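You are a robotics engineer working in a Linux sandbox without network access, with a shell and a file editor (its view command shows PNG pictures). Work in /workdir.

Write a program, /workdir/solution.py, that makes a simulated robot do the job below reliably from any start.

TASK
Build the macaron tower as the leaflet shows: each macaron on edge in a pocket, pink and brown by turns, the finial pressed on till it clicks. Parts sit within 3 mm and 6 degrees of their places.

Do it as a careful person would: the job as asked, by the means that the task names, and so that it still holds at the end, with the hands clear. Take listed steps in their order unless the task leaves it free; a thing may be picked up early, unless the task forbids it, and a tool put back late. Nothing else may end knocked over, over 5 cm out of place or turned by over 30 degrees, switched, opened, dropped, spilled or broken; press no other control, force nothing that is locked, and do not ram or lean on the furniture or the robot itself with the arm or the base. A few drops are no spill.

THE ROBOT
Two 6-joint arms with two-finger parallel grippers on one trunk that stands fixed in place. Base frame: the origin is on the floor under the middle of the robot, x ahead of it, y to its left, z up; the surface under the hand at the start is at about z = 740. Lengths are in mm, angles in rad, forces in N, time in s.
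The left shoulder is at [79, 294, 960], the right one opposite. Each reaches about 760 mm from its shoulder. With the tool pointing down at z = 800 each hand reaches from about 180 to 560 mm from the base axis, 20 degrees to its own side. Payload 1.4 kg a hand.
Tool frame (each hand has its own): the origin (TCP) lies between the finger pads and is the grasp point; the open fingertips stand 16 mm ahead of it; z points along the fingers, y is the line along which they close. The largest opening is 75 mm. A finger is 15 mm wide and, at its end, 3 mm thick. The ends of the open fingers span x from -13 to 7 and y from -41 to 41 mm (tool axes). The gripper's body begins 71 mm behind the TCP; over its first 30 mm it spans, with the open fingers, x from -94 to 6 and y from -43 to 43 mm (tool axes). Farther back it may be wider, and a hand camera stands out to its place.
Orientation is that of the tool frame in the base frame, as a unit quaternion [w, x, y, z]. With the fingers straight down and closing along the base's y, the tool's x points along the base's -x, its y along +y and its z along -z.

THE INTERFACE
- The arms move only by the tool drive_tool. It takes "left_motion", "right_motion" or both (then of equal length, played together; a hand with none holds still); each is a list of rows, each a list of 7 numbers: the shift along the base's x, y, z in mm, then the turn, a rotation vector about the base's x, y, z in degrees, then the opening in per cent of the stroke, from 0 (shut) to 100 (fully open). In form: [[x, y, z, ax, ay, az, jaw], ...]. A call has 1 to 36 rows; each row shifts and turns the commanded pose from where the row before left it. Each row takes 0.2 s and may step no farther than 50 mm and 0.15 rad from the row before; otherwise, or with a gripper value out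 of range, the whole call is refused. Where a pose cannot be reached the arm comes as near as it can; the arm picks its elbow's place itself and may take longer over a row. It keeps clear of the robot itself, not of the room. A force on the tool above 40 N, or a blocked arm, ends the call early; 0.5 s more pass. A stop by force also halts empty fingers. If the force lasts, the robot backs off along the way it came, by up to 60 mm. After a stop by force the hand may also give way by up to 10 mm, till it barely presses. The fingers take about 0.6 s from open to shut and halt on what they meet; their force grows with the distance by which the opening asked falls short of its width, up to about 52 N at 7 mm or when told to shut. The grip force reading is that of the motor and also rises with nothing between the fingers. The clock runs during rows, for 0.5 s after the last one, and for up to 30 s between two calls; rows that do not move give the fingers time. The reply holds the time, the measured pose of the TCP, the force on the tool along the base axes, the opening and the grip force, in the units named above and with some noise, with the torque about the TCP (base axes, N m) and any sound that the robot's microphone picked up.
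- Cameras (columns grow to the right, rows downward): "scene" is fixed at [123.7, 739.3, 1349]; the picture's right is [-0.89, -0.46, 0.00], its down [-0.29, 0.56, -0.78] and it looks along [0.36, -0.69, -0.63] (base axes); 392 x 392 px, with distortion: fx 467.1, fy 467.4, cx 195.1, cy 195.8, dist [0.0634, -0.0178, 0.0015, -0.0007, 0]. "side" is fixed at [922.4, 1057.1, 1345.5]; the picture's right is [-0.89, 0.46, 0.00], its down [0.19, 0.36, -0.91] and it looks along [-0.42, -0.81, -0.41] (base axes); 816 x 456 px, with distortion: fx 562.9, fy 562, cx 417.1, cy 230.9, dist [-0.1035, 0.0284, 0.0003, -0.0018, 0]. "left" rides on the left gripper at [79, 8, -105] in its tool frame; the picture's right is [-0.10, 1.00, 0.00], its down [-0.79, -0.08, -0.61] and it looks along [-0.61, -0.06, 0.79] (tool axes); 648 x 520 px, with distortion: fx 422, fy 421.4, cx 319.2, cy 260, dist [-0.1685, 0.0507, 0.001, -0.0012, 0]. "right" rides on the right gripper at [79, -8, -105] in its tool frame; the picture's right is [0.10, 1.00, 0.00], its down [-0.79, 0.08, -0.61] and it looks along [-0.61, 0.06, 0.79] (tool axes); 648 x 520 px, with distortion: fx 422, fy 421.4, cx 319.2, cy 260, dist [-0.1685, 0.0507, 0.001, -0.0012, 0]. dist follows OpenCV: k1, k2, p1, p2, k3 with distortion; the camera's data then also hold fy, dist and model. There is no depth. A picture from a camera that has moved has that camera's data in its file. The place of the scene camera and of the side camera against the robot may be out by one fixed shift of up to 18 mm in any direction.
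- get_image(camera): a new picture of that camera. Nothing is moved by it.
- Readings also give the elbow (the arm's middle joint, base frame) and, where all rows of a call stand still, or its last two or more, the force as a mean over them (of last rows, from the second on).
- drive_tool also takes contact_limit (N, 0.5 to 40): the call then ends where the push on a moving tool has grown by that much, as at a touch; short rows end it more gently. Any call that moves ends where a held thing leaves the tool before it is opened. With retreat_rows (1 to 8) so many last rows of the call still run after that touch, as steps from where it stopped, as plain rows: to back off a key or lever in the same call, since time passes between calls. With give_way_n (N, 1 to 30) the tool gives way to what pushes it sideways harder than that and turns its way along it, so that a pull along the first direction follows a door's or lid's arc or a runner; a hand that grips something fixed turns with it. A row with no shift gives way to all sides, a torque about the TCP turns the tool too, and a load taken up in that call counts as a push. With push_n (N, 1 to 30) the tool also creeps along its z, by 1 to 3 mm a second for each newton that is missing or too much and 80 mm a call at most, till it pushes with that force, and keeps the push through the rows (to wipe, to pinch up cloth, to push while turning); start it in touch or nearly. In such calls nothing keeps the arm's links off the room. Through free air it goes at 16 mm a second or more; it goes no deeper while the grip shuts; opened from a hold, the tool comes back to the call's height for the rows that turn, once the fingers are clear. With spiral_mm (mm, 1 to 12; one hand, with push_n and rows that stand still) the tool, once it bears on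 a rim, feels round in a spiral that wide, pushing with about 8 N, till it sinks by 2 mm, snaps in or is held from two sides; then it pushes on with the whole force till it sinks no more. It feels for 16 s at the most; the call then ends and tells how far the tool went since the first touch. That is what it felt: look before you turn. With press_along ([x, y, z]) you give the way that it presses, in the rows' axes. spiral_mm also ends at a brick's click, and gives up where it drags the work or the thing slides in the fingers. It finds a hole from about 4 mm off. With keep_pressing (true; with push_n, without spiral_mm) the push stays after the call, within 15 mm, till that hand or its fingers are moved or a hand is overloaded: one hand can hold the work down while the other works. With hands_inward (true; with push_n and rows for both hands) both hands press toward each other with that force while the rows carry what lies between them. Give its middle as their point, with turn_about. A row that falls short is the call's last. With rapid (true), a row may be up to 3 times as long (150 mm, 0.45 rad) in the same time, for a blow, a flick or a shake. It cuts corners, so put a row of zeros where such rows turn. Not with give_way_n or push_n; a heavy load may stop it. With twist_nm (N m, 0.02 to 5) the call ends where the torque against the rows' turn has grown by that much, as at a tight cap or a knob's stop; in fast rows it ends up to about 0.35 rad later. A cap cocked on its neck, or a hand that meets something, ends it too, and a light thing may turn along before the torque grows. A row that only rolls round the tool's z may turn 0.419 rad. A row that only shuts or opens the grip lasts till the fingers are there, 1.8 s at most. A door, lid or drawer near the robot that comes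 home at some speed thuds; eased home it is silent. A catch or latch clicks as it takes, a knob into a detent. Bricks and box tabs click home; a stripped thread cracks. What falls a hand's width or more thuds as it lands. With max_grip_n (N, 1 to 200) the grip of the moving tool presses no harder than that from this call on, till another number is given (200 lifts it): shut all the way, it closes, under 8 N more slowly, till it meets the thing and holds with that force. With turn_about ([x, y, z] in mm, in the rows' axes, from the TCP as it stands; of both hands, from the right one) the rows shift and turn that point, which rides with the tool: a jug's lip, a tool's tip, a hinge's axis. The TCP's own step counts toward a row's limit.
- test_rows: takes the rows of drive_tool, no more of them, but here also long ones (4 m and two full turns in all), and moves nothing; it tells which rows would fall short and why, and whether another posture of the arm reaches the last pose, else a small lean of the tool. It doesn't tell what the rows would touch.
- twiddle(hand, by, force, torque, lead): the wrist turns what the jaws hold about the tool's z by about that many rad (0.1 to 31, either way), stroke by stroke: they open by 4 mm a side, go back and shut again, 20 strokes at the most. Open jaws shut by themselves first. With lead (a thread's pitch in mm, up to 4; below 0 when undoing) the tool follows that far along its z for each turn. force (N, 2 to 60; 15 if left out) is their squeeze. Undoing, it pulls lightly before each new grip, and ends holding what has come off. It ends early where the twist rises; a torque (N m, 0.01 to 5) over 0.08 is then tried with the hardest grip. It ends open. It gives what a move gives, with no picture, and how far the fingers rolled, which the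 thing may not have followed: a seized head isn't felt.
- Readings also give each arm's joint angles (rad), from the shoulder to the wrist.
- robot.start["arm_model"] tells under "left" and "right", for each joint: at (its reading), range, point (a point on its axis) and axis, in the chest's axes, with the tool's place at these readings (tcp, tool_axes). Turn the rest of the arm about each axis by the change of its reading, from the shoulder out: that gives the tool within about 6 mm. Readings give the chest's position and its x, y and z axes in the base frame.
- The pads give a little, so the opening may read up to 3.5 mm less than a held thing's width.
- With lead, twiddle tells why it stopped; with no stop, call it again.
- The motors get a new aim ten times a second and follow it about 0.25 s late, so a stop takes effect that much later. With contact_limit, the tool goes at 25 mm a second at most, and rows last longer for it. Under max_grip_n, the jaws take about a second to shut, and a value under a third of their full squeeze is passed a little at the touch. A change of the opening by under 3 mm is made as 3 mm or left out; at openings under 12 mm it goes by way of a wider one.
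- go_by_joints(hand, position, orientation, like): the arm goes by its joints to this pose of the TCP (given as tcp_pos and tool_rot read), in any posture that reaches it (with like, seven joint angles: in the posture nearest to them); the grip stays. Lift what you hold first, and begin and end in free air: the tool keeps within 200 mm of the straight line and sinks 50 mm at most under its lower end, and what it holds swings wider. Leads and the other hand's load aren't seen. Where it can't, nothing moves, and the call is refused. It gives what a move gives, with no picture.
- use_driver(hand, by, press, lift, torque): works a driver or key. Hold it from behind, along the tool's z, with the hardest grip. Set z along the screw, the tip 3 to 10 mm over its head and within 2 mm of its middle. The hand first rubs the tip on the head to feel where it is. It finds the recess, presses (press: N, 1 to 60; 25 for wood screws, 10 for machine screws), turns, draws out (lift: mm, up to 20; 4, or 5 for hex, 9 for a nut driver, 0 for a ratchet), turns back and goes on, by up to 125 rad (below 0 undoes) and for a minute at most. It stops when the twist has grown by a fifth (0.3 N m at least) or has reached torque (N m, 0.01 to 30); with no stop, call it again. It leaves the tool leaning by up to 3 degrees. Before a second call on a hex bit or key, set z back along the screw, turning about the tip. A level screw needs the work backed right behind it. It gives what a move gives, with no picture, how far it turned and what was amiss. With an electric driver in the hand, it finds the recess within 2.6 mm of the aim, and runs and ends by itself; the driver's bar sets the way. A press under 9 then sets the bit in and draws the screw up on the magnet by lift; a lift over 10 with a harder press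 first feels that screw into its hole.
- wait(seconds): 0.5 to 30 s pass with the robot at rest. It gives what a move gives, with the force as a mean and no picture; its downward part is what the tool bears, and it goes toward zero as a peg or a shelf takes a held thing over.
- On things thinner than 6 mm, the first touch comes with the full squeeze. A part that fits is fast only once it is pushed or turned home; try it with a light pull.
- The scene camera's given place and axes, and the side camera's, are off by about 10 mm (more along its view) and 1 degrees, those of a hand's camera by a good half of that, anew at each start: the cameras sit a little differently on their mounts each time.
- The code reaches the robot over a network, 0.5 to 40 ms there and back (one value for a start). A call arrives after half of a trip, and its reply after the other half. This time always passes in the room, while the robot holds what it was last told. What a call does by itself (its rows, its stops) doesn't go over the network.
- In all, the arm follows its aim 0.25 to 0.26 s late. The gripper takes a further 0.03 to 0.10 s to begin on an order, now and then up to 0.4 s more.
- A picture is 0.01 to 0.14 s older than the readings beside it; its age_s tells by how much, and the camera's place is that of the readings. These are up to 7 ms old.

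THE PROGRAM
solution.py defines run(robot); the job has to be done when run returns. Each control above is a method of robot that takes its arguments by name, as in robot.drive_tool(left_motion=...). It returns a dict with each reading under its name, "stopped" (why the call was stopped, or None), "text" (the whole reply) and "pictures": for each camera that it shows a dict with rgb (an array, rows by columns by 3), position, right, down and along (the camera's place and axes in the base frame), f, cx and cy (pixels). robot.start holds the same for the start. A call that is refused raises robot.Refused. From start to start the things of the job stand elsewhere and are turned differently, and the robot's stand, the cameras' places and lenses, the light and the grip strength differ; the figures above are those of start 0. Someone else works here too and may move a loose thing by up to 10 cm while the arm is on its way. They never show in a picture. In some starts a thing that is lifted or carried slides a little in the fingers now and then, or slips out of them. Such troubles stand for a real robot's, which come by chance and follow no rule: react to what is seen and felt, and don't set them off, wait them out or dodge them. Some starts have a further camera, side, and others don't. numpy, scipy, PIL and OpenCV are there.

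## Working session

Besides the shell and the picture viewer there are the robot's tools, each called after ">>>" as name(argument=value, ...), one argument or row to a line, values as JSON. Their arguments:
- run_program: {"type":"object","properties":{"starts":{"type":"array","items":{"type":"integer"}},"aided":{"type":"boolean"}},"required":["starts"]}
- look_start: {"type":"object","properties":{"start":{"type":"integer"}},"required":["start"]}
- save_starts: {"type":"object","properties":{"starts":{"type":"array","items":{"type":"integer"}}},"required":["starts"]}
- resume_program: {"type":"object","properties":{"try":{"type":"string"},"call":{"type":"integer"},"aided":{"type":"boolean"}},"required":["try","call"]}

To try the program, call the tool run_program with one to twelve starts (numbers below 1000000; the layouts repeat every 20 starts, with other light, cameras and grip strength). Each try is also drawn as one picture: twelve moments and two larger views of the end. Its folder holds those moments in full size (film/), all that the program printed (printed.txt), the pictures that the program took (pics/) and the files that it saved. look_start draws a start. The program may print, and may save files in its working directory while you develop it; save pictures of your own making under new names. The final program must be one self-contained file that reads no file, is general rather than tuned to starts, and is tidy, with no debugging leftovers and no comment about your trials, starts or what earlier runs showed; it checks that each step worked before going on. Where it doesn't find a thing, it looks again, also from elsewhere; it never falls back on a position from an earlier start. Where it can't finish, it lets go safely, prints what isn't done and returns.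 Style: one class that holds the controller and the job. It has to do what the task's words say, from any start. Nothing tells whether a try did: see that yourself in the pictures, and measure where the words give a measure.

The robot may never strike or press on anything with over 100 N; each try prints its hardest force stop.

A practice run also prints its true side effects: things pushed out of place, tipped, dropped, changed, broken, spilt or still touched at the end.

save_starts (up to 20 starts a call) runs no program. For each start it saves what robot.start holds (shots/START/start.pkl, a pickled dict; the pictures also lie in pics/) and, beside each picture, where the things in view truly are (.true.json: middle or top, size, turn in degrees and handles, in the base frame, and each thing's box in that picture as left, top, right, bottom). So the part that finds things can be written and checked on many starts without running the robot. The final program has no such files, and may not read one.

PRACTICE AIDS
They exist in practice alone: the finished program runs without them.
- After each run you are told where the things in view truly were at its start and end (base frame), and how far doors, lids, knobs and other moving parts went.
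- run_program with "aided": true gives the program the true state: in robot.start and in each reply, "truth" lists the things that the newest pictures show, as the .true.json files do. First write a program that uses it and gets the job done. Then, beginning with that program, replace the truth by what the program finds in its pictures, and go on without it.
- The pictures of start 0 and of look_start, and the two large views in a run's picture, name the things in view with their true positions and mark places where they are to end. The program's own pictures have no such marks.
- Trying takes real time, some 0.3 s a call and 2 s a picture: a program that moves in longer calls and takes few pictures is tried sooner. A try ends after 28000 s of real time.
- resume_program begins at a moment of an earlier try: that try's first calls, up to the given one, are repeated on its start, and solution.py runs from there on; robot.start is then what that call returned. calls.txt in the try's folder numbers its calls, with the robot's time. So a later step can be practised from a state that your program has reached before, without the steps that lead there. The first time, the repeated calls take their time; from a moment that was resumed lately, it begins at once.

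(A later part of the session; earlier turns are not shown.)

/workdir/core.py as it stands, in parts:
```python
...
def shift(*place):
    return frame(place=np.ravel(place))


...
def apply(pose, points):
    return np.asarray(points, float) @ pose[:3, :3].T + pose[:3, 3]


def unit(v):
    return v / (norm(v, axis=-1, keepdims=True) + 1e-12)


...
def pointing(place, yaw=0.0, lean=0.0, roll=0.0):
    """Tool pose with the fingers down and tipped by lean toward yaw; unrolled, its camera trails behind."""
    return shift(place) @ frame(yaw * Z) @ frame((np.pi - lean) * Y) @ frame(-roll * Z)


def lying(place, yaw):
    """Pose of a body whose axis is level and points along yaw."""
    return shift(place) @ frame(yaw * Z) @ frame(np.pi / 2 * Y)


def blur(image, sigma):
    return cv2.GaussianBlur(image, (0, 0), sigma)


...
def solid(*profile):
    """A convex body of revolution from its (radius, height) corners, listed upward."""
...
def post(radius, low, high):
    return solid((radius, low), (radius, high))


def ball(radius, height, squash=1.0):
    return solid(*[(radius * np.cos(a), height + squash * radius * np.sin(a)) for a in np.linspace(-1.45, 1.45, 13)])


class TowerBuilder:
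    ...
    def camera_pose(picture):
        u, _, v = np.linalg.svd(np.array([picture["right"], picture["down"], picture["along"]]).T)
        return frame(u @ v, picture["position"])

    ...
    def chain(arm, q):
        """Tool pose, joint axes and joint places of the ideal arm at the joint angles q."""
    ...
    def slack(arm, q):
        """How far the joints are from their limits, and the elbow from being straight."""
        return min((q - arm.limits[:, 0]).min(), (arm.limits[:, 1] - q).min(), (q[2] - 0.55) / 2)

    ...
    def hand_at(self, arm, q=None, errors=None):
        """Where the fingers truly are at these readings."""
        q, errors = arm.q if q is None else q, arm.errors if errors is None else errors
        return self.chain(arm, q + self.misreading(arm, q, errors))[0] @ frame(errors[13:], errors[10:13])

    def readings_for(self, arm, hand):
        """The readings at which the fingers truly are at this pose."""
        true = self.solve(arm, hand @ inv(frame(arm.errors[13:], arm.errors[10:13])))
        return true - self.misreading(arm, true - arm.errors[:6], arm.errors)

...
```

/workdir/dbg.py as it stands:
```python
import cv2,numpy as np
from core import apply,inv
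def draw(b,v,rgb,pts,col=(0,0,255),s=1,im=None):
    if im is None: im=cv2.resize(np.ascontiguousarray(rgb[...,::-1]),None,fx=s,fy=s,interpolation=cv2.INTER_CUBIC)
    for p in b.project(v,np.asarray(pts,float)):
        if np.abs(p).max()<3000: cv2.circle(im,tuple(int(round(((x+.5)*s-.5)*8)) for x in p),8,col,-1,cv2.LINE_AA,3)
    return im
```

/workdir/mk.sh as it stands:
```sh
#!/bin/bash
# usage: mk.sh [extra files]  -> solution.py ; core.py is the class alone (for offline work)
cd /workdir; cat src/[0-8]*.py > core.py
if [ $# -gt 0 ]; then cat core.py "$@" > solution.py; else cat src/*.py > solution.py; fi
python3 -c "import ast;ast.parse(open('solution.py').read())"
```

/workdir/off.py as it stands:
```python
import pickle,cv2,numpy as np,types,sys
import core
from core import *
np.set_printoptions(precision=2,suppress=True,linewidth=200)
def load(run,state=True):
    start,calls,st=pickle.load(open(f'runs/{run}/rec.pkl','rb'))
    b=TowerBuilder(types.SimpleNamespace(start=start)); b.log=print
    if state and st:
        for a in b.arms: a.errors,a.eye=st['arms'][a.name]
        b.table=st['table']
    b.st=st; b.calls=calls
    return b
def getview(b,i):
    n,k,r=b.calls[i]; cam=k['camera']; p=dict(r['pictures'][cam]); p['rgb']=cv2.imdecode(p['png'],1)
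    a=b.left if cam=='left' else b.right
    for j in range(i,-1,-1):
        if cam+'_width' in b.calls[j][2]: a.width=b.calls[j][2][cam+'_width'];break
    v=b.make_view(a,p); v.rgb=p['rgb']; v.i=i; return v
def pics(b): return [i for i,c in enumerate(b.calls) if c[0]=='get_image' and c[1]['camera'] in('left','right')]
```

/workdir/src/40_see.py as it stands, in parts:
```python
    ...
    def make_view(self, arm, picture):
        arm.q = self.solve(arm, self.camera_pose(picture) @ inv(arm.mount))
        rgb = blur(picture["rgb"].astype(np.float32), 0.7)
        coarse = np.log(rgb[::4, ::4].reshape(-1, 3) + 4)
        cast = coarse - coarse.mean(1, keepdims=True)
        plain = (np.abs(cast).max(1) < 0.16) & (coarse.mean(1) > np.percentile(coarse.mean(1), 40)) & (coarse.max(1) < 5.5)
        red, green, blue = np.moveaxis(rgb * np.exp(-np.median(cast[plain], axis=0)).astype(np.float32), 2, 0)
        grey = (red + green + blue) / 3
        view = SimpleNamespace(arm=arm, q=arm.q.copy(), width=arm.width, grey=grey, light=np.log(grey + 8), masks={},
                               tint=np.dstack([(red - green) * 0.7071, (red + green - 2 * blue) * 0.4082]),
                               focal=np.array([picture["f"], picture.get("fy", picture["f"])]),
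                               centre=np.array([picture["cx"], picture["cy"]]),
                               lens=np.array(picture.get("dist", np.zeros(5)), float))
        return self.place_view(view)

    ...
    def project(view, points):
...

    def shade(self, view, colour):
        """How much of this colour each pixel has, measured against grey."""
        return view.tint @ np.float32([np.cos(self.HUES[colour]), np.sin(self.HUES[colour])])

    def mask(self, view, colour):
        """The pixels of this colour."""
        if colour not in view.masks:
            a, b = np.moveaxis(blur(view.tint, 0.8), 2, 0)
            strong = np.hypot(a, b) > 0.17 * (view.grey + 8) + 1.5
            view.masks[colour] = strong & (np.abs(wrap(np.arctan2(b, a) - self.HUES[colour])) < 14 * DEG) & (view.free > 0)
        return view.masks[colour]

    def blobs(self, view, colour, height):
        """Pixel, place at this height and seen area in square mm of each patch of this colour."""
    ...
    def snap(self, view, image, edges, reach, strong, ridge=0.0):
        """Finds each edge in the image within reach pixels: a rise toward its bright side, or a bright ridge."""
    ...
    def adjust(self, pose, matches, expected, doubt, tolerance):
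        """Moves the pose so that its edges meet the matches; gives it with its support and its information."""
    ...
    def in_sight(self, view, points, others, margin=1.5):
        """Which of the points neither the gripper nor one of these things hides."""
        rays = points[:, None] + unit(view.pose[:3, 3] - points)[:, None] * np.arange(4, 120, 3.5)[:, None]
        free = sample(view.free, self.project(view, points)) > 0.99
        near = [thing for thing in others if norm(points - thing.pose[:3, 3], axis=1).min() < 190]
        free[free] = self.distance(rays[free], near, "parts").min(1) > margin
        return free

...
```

View /workdir/v/a.png

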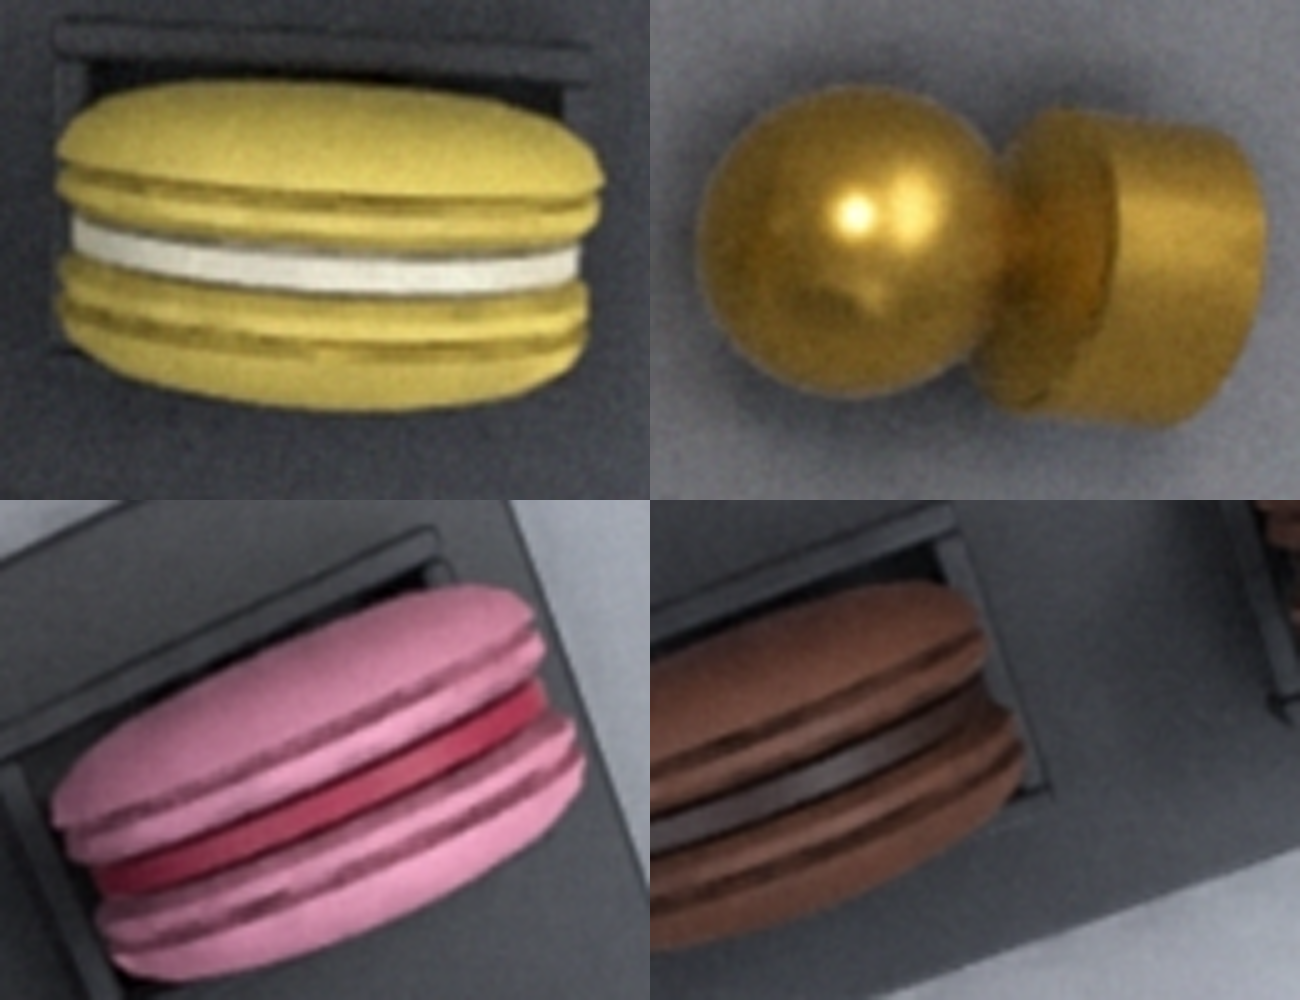

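```bash
cd /workdir && cat > src/45_outline.py <<'EOF'
    def outline(self, view, thing, pose):
        """Points, directions and inner sides along the thing's outline, as it would be seen at this pose."""
        hulls, edges = [], []
        for body in thing.parts:
            skin = apply(pose, body.skin)
            pixels = self.project(view, skin).astype(np.float32)
            order = cv2.convexHull(pixels, returnPoints=False).ravel()
            ring = skin[np.r_[order, order[0]]]
            lengths = np.r_[0, np.cumsum(norm(np.diff(pixels[np.r_[order, order[0]]], axis=0), axis=1))]
            marks = np.linspace(0, lengths[-1], 48, endpoint=False)
            before, points, after = (np.array([np.interp(marks + step, lengths, axis, period=lengths[-1]) for axis in ring.T]).T
                                     for step in (-1, 0, 1))
            hulls.append(pixels[order])
            edges.append(np.array([points, unit(after - before), unit(ring.mean(0) - points)]))
        for k, edge in enumerate(edges):
            pixels = self.project(view, edge[0]).tolist()
            edges[k] = edge[:, [all(cv2.pointPolygonTest(hull, at, True) < -2 for hull in hulls[:k] + hulls[k + 1:]) for at in pixels]]
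        return np.hstack(edges)

    def fit_outline(self, thing, views, start, doubt, reach, others=()):
        """The pose near start at which the thing's outline meets the edge of its colour."""
        pose, doubt = start, np.array(doubt, float)
        support, share, information = 0.0, 0.0, np.zeros((6, 6))
        for far in [far for far in (9, 6, 4, 2.5) if far <= max(reach, 2.5)] + [1.5, 1.0]:
            matches = []
            for view in views:
                scale = view.focal[0] / norm(pose[:3, 3] - view.pose[:3, 3])
                edges = self.outline(view, thing, pose)
                seen = self.in_sight(view, edges[0], others)
                if seen.sum() > 5:
                    matches.append(self.snap(view, self.shade(view, thing.colour), edges[:, seen], far * scale, 0.1))
            if not matches:
                break
            pose, support, information = self.adjust(pose, matches, start, doubt, max(0.3 * far * scale, 0.7))
            share = support / sum(len(match.points) for match in matches)
        return SimpleNamespace(pose=pose, support=support, share=share, information=information, matches=matches)

EOF
python3 - <<'EOF'
import re
s=open('/workdir/src/40_see.py').read()
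old=s[s.index('    def shade('):s.index('    def mask(')]
new='''    def shade(self, view, colour):
        """How much of this colour each pixel has, from 0 for greys and other hues to about 1."""
        if colour not in view.shades:
            hue = self.HUES[colour]
            along, across = (view.tint @ np.float32([np.cos(a), np.sin(a)]) for a in (hue, hue + np.pi / 2))
            strength = np.maximum(along - 1.5 * np.maximum(np.abs(blur(across, 1)) - 0.15 * along, 0), 0)
            view.shades[colour] = strength / (np.maximum(cv2.dilate(strength, np.ones((7, 7))), 0.25 * blur(view.grey, 3)) + 1)
        return view.shades[colour]

'''
s=s.replace(old,new).replace("masks={},","masks={}, shades={},")
open('/workdir/src/40_see.py','w').write(s)
EOF
./mk.sh dev.py e5.py; cat > t5.py <<'EOF'
from off import *
from dbg import draw
b=load('010_start5')
def mac(R=20.5,z0=6,h=6,e=2.):
    dome=[(R*np.cos(a)**(2/e),z0+h*np.sin(a)**(2/e)) for a in np.linspace(0,1.45,8)]
    return solid(*[(r,-z) for r,z in dome[::-1]],*dome)
V={i:getview(b,i) for i in (48,50,52,54,57,59,61,63,65,67)}
ims=[];items=[]
for i,v in V.items():
    for col in (('pink','brown') if v.arm is b.left else ('green','yellow')):
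        for px,p,ar in b.blobs(v,col,b.table+25):
            if 600<ar<1700 and p[0]<500:
                t=SimpleNamespace(colour=col,parts=[mac()])
                f=b.fit_outline(t,[v],lying(p,0.02),(8,8,8,.1,.1,.1),6)
                if f.support>36: items.append((v,t,f.pose))
                if f.support>30: print(i,col,f.pose[:3,3],np.degrees(f.pose[:2,2][1]).round(1),np.degrees(f.pose[2,2]).round(1),round(f.support),round(f.share,2),int(norm(p-v.pose[:3,3])))
def cost(P):
    out=[];zs=[]
    for v,t,pose in items:
        t.parts=[mac(20.5,*P)]
        f=b.fit_outline(t,[v],pose,(8,8,8,.1,.1,.1),2)
        m=f.matches[0]; e=b.outline(v,t,f.pose); e=e[:,b.in_sight(v,e[0],[])]
        m=b.snap(v,b.shade(v,t.colour),e,3,.1); r=((b.project(v,m.points)-m.pixels)*m.normals).sum(1)
        out.append(np.mean(np.minimum(np.abs(r),1)))
    return np.mean(out)
from scipy.optimize import minimize
r=minimize(cost,[6,6,2],method='Nelder-Mead',options=dict(maxfev=70,initial_simplex=[[6,6,2],[5.3,6,2],[6,5.3,2],[6,6,2.3]]));print(r.x,r.fun,cost([6,6,2]))
for v,t,pose in items[::max(1,len(items)//12)][:12]:
    t.parts=[mac(20.5,*r.x)];f=b.fit_outline(t,[v],pose,(8,8,8,.1,.1,.1),2)
    im=draw(b,v,v.rgb,b.outline(v,t,f.pose)[0],(255,255,0),2.5);c=(b.project(v,f.pose[None,:3,3])[0]*2.5).astype(int)
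    ims.append(cv2.getRectSubPix(im,(330,330),tuple(map(float,c))))
cv2.imwrite('v/a.png',np.vstack([np.hstack(ims[k:k+4]) for k in (0,4,8)]))
EOF
time python3 t5.py
```

```text
48 pink [244.24 296.92 770.51] 1.2 2.3 44 0.92 188
48 pink [246.18 231.56 770.91] 2.0 1.6 44 0.92 182
48 pink [248.09 166.22 771.3 ] 2.6 1.1 34 0.89 199
48 pink [250.38  99.66 769.94] 2.4 1.5 45 0.94 234
48 brown [299.62 298.81 770.14] 1.9 -0.3 36 0.97 202
48 brown [301.73 233.27 770.2 ] 1.8 0.3 47 0.98 196
50 pink [248.69 166.56 770.88] 2.7 0.7 31 0.94 168
50 pink [246.18 231.67 771.17] 1.9 0.6 45 0.94 183
50 pink [243.97 297.76 770.04] 1.7 0.7 46 0.96 218
50 brown [304.57 168.41 770.1 ] 1.9 -0.6 46 0.96 186
50 brown [301.92 234.05 770.44] 2.3 0.4 37 0.97 197
50 brown [299.77 300.06 769.93] 2.4 -0.1 46 0.96 232
52 pink [245.6  232.21 770.45] 1.5 0.1 33 0.89 182
52 pink [247.65 167.37 771.78] 1.6 -0.4 45 0.94 199
52 brown [299.32 299.41 769.49] 1.4 1.2 44 0.92 187
52 brown [301.18 233.93 770.07] 1.6 0.8 43 0.9 180
52 brown [303.06 168.62 770.76] 2.5 1.4 40 0.91 197
52 brown [305.44 101.22 768.62] 2.4 1.2 46 0.96 233
54 pink [245.85 232.42 770.75] 2.1 -0.6 44 0.92 181
54 brown [304.19 169.26 769.79] 2.5 -0.0 32 0.94 167
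54 brown [301.58 234.55 770.59] 1.7 0.7 45 0.94 182
54 brown [299.16 300.26 770.1 ] 1.1 0.9 45 0.94 217
57 green [ 310.15 -308.31  768.66] 0.6 -0.9 44 0.92 171
57 green [ 310.52 -373.81  769.41] 0.4 -0.6 44 0.92 158
57 green [ 366.09 -373.43  768.47] 0.3 -1.5 47 0.98 177
59 green [ 365.32 -374.96  770.2 ] 0.0 -0.0 41 0.92 159
59 green [ 309.94 -374.91  770.21] -0.2 -0.5 43 0.9 157
59 green [ 309.68 -441.21  769.09] -0.5 -0.5 44 0.92 195
59 yellow [ 421.23 -440.88  769.56] -0.6 -0.1 47 0.98 214
61 yellow [ 422.04 -372.72  768.1 ] 0.5 -1.0 45 0.94 168
61 yellow [ 422.49 -438.36  767.87] 0.3 -1.1 45 0.94 157
63 green [ 365.35 -375.2   768.15] -0.2 1.5 31 1.0 161
63 green [ 365.7  -440.48  768.73] 0.3 0.7 37 0.97 171
63 green [ 309.37 -440.9   768.1 ] 0.9 0.0 42 0.88 206
63 yellow [ 421.12 -440.31  768.86] -0.0 -0.2 44 0.92 156
65 yellow [ 422.3  -371.02  768.01] 0.9 1.0 44 0.92 173
65 yellow [ 421.78 -305.64  767.76] 0.4 -0.3 44 0.92 165
67 green [ 365.48 -305.97  768.51] -0.1 0.6 47 0.98 187
67 yellow [ 421.19 -305.56  768.24] 0.6 -0.3 44 0.92 169
[5.07 6.43 2.73] 0.24559578557440423 0.3230414539592378
real	0m23.315s
user	0m22.482s
sys	0m0.290s
```

View /workdir/v/a.png

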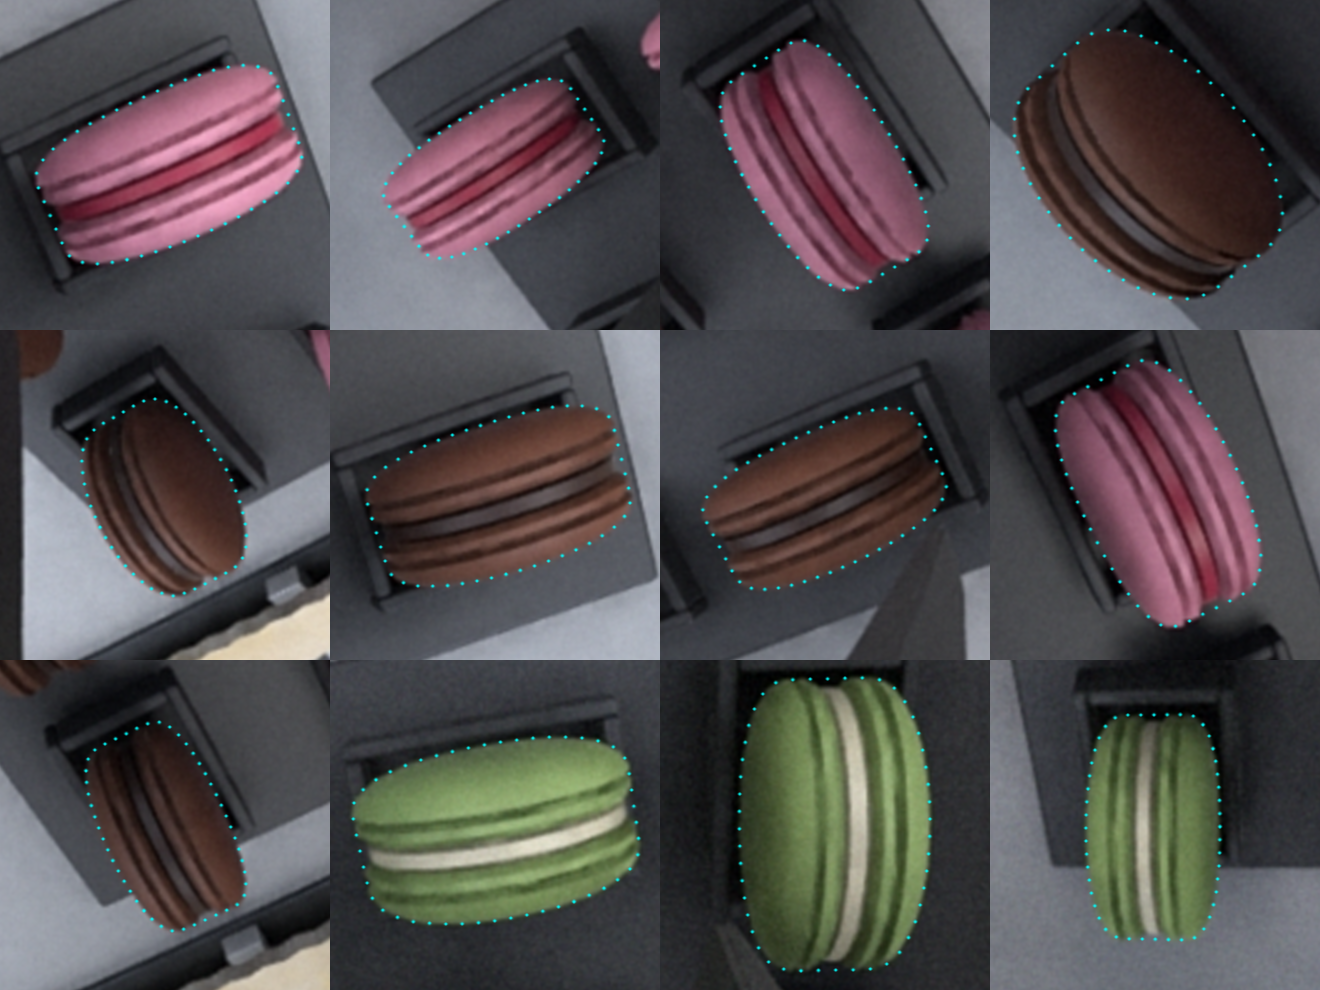

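```bash
cd /workdir && cat > t6.py <<'EOF'
from off import *
from dbg import draw
from scipy.optimize import minimize
b=load('010_start5')
V=[getview(b,i) for i in (61,63,69)]
t=SimpleNamespace(colour='gold')
def fin(rb,zb,rs,hs): return [post(rs,0,hs),ball(rb,zb)]
for v in V:
    print([(p.round(),int(a)) for px,p,a in b.blobs(v,'gold',b.table+11) if 300<a<900])
t.parts=fin(11,26,11,12)
p=[p for px,p,a in b.blobs(V[1],'gold',b.table+11) if 300<a<900 and p[0]>450][0]
best=max((b.fit_outline(t,V[1:2],lying(p,y)@shift(0,0,-18),(8,8,3,.1,.1,.3),6) for y in np.arange(0,6.28,.4)),key=lambda f:f.support)
pose=best.pose;print(pose,best.support)
def cost(P,VV,pr=0):
    t.parts=fin(*P);out=[]
    f=b.fit_outline(t,VV,pose,(8,8,8,.1,.1,.3),4)
    for v in VV:
        g=b.fit_outline(t,[v],f.pose,(.3,.3,.3,.01,.01,.01),2)
        e=b.outline(v,t,g.pose); m=b.snap(v,b.shade(v,t.colour),e,3,.1); r=((b.project(v,m.points)-m.pixels)*m.normals).sum(1)
        out.append(np.mean(np.minimum(np.abs(r),1.5)))
        if pr: ims.append(cv2.getRectSubPix(draw(b,v,v.rgb,e[0],(255,255,0),3.5),(450,450),tuple(map(float,b.project(v,apply(g.pose,[(0,0,18)]))[0]*3.5))))
    if pr: print(f.pose[:3,3]-[0,0,b.table],np.degrees(f.pose[2,2]),out)
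    return np.mean(out)
x0=np.array([11,26,11,12.])
r=minimize(cost,x0,args=(V,),method='Nelder-Mead',options=dict(maxfev=150,initial_simplex=[x0]+list(x0+np.eye(4)*[1,2,-1,2])));print(r.x,r.fun)
ims=[];cost(r.x,V,1);cv2.imwrite('v/a.png',np.hstack(ims))
EOF
time python3 t6.py
```

```text
[(array([ 423., -310.,  754.]), 810), (array([ 514., -444.,  754.]), 889)]
[(array([ 417., -386.,  754.]), 743)]
[]Traceback (most recent call last):
  File "/workdir/t6.py", line 11, in <module>
    p=[p for px,p,a in b.blobs(V[1],'gold',b.table+11) if 300<a<900 and p[0]>450][0]
      ~~~~~~~~~~~~~~~~~~~~~~~~~~~~~~~~~~~~~~~~~~~~~~~~~~~~~~~~~~~~~~~~~~~~~~~~~~~^^^
IndexError: list index out of range

real	0m0.835s
user	0m0.769s
sys	0m0.139s
```

View /workdir/v/a.png

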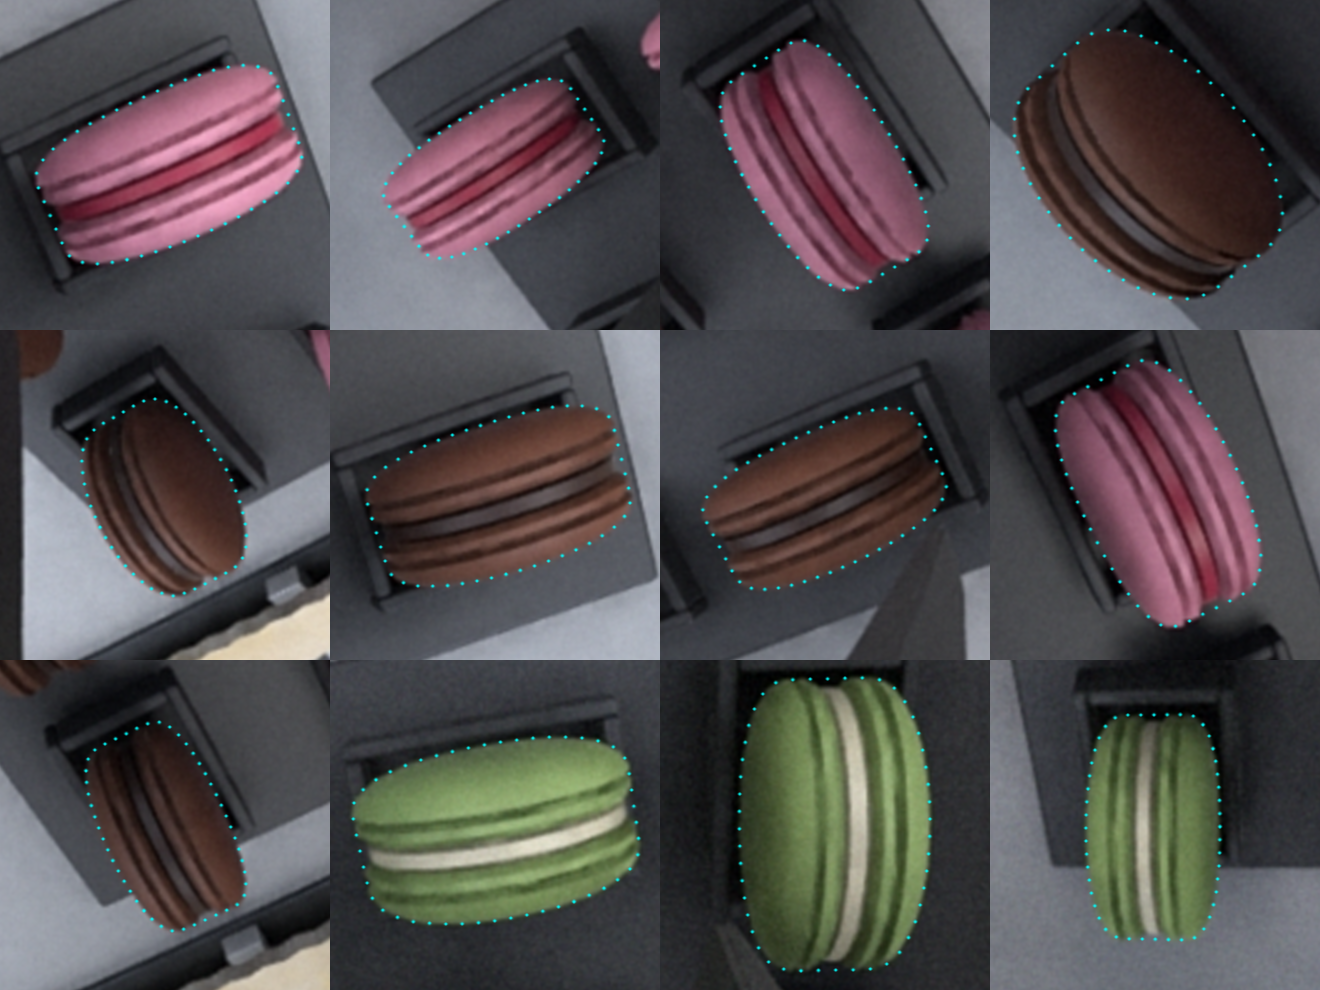

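```bash
cd /workdir && sed -i 's/300<a<900/300<a<1500/g' t6.py && time python3 t6.py
```

```text
[(array([ 423., -310.,  754.]), 810), (array([ 425., -367.,  754.]), 1490), (array([ 426., -439.,  754.]), 1257), (array([ 514., -444.,  754.]), 889)]
[(array([ 417., -386.,  754.]), 743), (array([ 418., -446.,  754.]), 1220), (array([ 514., -448.,  754.]), 1183)]
[(array([ 427., -314.,  754.]), 1379), (array([ 515., -447.,  754.]), 927)]
[[  -0.09   -0.22   -0.97  524.93]
 [  -0.     -0.98    0.22 -446.55]
 [  -1.      0.02    0.09  762.13]
 [   0.      0.      0.      1.  ]] 70.0
[11.27 25.37 11.27 11.33] 0.5846430514134454
[ 525.46 -446.91   18.6 ] 0.6824544456285646 [np.float64(0.2770110590542836), np.float64(0.14217245036931564), np.float64(1.334745644816737)]
real	0m8.898s
user	0m8.908s
sys	0m0.100s
```

View /workdir/v/a.png

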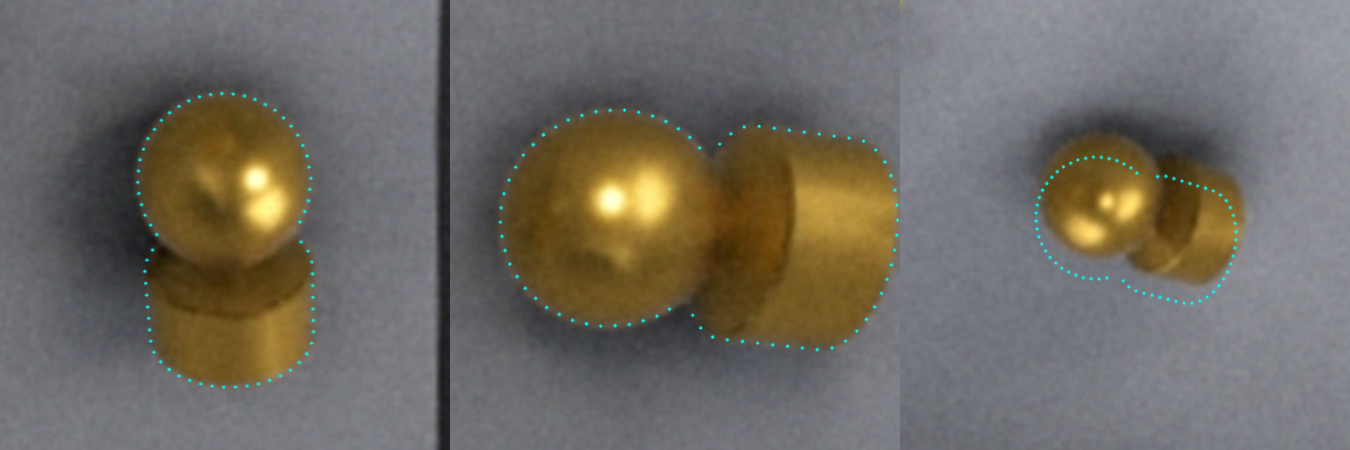

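```bash
cd /workdir && sed -i 's/fin(11,26,11,12)/fin(12,27,12,12)/; s/x0=np.array(\[11,26,11,12.\])/x0=np.array([12,27,12,12.])/' t6.py && python3 t6.py | tail -2
```

```text
[11.84 26.69 11.84 11.57] 0.5195169436846666
[ 529.67 -450.76   10.83] 1.1847625271958013 [np.float64(1.1661454529669029), np.float64(0.17252580139950827), np.float64(0.21987957668758845)]
```

```bash
cd /workdir && cat > t7.py <<'EOF'
from off import *
from dbg import draw
ims=[]
for s in (0,3,7,9):
    st=pickle.load(open(f'shots/{s}/start.pkl','rb'))
    if 'side' not in st['pictures']: continue
    b=TowerBuilder(types.SimpleNamespace(start=st)); p=st['pictures']['side']
    v=SimpleNamespace(pose=b.camera_pose(p),focal=np.array([p['f'],p['fy']]),centre=np.array([p['cx'],p['cy']]),lens=np.array(p['dist']))
    H=b.hand_at(b.left)
    rgb=(255*(p['rgb']/255.)**.6).astype(np.uint8)
    im=draw(b,v,rgb,apply(H,[(x,0,z) for x in range(-100,161,20) for z in range(-200,21,20)]),(0,255,255),4)
    im=draw(b,v,rgb,apply(H,[(0,0,0),b.left.mount[:3,3]]),(0,0,255),4,im)
    for q in b.project(v,apply(H,[(0,0,0),b.left.mount[:3,3]])): cv2.circle(im,tuple((q*4+1.5).astype(int)),6,(0,0,255),1)
    c=b.project(v,apply(H,[(20,0,-90)]))[0]*4
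    ims.append(cv2.getRectSubPix(im,(700,650),tuple(map(float,c))))
cv2.imwrite('v/a.png',np.hstack(ims[:2]))
EOF
python3 t7.py
```

```text
(no output)
```

View /workdir/v/a.png

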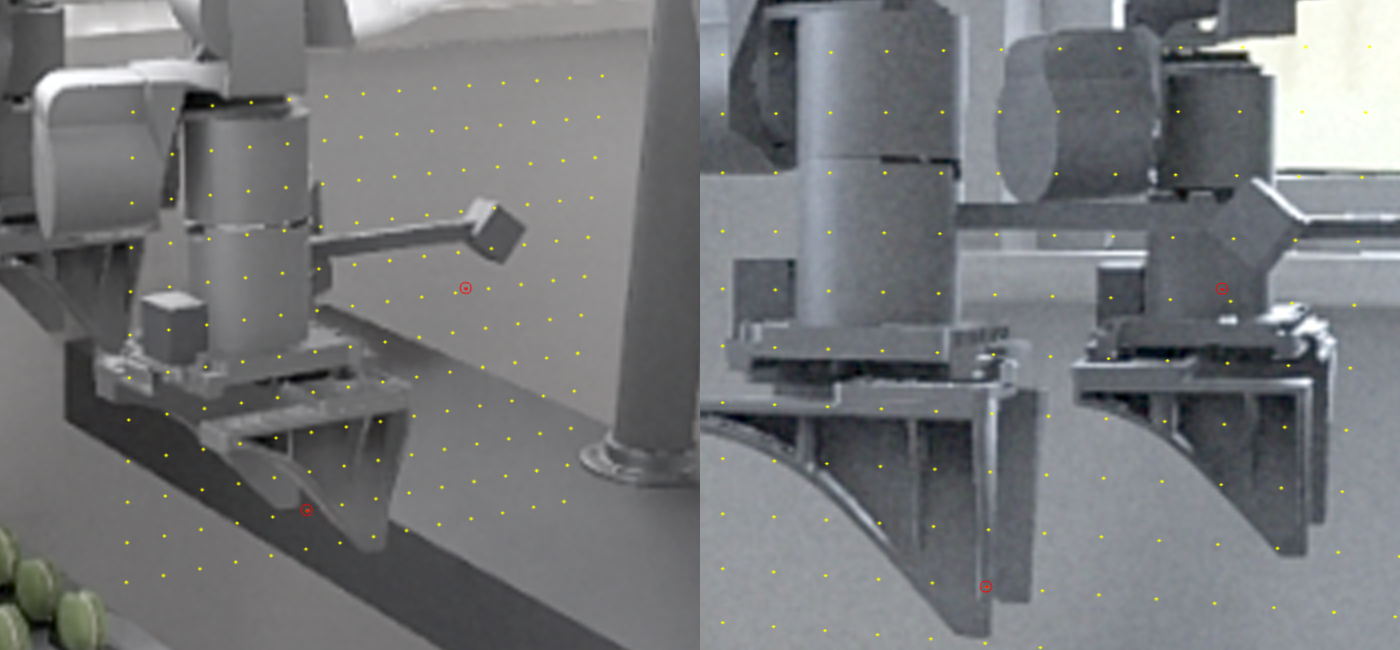

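```bash
cd /workdir
python3 - <<'EOF'
from off import *
import json,glob
for s in range(20):
    T={}
    for f in glob.glob(f'shots/{s}/pics/*.true.json'):
        for x in json.load(open(f))['things']: T[(x['name'],*x['centre'])]=x
    L=[x for x in T.values() if x['name']=='large tier'][0]; M=[x for x in T.values() if x['name']=='medium tier']
    m=np.array([x['centre'] for x in T.values() if 'macaron' in x['name']])
    print(s,L['centre'][:2],L['yaw'],'med',[(x['centre'][:2],x['yaw']) for x in M],'minx',m[:,0].min(),'y',m[:,1].min(),m[:,1].max())
b=load('010_start5',False);a=b.right
print(a.base,a.links,a.limits.T,a.signs)
for r,z,l in((300,790,0),(380,790,0),(420,790,0),(450,790,0),(480,790,0),(150,1000,0),(150,1030,.1),(120,1000,0),(180,970,-.1),(180,950,-.2),(250,980,-.1),(330,980,0),(380,980,.1)):
    q=b.readings_for(a,pointing(a.base*[1,1,0]+[r,0,z],0,l)); print(r,z,l,q,round(b.slack(a,q),2),b.chain(a,q)[2][2:5,[0,2]].ravel().round())
EOF
```

```text
0 [477.0, 40.0] -105.0 med [([599.0, 363.0], 167.0)] minx 300.0 y -264.0 424.0
1 [448.0, -108.0] 87.0 med [([557.0, 109.0], 170.0)] minx 351.0 y -448.0 289.0
2 [547.0, 40.0] -98.0 med [([614.0, 313.0], 69.0)] minx 362.0 y -281.0 435.0
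3 [452.0, 101.0] -75.0 med [([543.0, 345.0], -95.0)] minx 348.0 y -207.0 483.0
4 [574.0, -47.0] 95.0 med [([613.0, 217.0], 176.0)] minx 344.0 y -395.0 300.0
5 [399.0, -82.0] 0.0 med [([460.0, 201.0], 6.0)] minx 246.0 y -454.0 290.0
6 [566.0, -49.0] -87.0 med [([565.0, 217.0], 102.0)] minx 351.0 y -390.0 323.0
7 [451.0, 8.0] 87.0 med [([533.0, 308.0], 85.0)] minx 291.0 y -284.0 375.0
8 [475.0, 110.0] -90.0 med [([552.0, 339.0], -112.0)] minx 291.0 y -207.0 463.0
9 [428.0, 13.0] 89.0 med [([605.0, 289.0], -102.0)] minx 350.0 y -319.0 386.0
10 [474.0, -101.0] 17.0 med [([548.0, 190.0], 27.0)] minx 298.0 y -440.0 289.0
11 [352.0, 9.0] -98.0 med [([449.0, 291.0], -155.0)] minx 205.0 y -318.0 380.0
12 [394.0, 86.0] -172.0 med [([432.0, 385.0], -33.0)] minx 194.0 y -223.0 481.0
13 [462.0, -101.0] -89.0 med [([523.0, 158.0], 161.0)] minx 291.0 y -423.0 268.0
14 [362.0, -7.0] 84.0 med [([437.0, 223.0], 96.0)] minx 212.0 y -306.0 393.0
15 [454.0, 60.0] -91.0 med [([554.0, 286.0], -107.0)] minx 299.0 y -264.0 410.0
16 [486.0, 163.0] 174.0 med [([518.0, 430.0], -177.0)] minx 249.0 y -150.0 476.0
17 [493.0, 31.0] -91.0 med [([510.0, 301.0], 94.0)] minx 262.0 y -276.0 357.0
18 [313.0, 45.0] 91.0 med [([430.0, 313.0], 88.0)] minx 222.0 y -329.0 415.0
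19 [478.0, -43.0] -97.0 med [([595.0, 225.0], 31.0)] minx 352.0 y -381.0 346.0
[  60.1 -300.   919.2] [[ 19.96   0.    40.9 ]
 [ -0.02  -0.   263.99]
 [245.07  -0.    60.03]
 [ 73.96  -0.    -0.06]
 [  0.     0.     0.  ]
 [166.32   0.   -43.96]] [[-2.58 -1.54  0.03 -1.54  0.03 -2.06]
 [ 3.02  2.06  3.05  1.54  3.11  2.06]] [ 1.  1.  1.  1. -1.  1.]
300 790 0 [0.   0.51 1.99 0.64 1.57 0.  ] 0.72 [ 209. 1190.  404. 1030.  404.  956.]
380 790 0 [0.   0.76 1.55 0.83 1.57 0.  ] 0.5 [ 262. 1151.  484. 1030.  484.  956.]
420 790 0 [0.   0.91 1.27 0.96 1.57 0.  ] 0.36 [ 289. 1122.  524. 1030.  524.  956.]
450 790 0 [0.   1.05 1.   1.09 1.57 0.  ] 0.23 [ 309. 1091.  554. 1030.  554.  956.]
480 790 0 [0.   1.27 0.58 1.3  1.57 0.  ] 0.01 [ 332. 1039.  584. 1030.  584.  956.]
150 1000 0 [ 0.   -0.29  2.    1.44  1.57  0.  ] 0.1 [   3. 1213.  254. 1240.  254. 1166.]
150 1030 0.1 [ 0.   -0.36  1.91  1.5   1.57  0.  ] 0.04 [ -13. 1207.  230. 1273.  237. 1200.]
120 1000 0 [ 0.   -0.41  2.07  1.48  1.57  0.  ] 0.05 [ -25. 1202.  224. 1240.  224. 1166.]
180 970 -0.1 [ 0.   -0.09  1.97  1.36  1.57  0.  ] 0.18 [  56. 1223.  308. 1205.  300. 1131.]
180 950 -0.2 [0.   0.01 1.99 1.34 1.57 0.  ] 0.19 [  83. 1224.  331. 1177.  316. 1104.]
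250 980 -0.1 [0.   0.17 1.66 1.41 1.57 0.  ] 0.13 [ 126. 1220.  378. 1215.  370. 1141.]
330 980 0 [0.   0.4  1.35 1.4  1.57 0.  ] 0.14 [ 182. 1203.  434. 1220.  434. 1146.]
380 980 0.1 [0.   0.51 1.16 1.36 1.57 0.  ] 0.17 [ 210. 1190.  460. 1223.  467. 1150.]
```

```bash
cd /workdir && cat > t8.py <<'EOF'
from off import *
ims=[]
for s in range(20):
    st=pickle.load(open(f'shots/{s}/start.pkl','rb'))
    if 'side' not in st['pictures'] or s not in (0,12,11,14,18,3,16): continue
    b=TowerBuilder(types.SimpleNamespace(start=st)); p=st['pictures']['side']
    v=SimpleNamespace(pose=b.camera_pose(p),focal=np.array([p['f'],p['fy']]),centre=np.array([p['cx'],p['cy']]),lens=np.array(p['dist']))
    im=cv2.resize((255*(p['rgb']/255.)**.6).astype(np.uint8)[...,::-1],None,fx=2,fy=2,interpolation=cv2.INTER_CUBIC)
    x0,x1,y0,y1,z0,z1=-60,160,-420,420,810,880
    C=np.array([(x,y,z) for x in(x0,x1) for y in(y0,y1) for z in(z0,z1)],float)
    for i in range(8):
        for j in (1,2,4):
            if not i&j:
                P=b.project(v,np.linspace(C[i],C[i|j],20))*2
                cv2.polylines(im,[P.astype(np.int32)],False,(0,255,255),1)
    c=b.project(v,np.array([(150,150,860.)]))[0]*2
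    ims.append(cv2.getRectSubPix(im,(760,520),tuple(map(float,c))));print(s,p['position'])
cv2.imwrite('v/a.png',np.vstack([np.hstack(ims[:2]),np.hstack(ims[2:4])]) if len(ims)>3 else np.hstack(ims[:2]))
EOF
python3 t8.py
```

```text
0 [ 922.4 1057.1 1345.5]
3 [ 129.   954.9 1094.7]
11 [ -84.3  694.7 1381.9]
12 [ 136.6 1002.  1061.3]
14 [  51.8 1144.3 1280.3]
16 [ -56.5  849.  1200. ]
18 [  89.1  860.4 1069.9]
```

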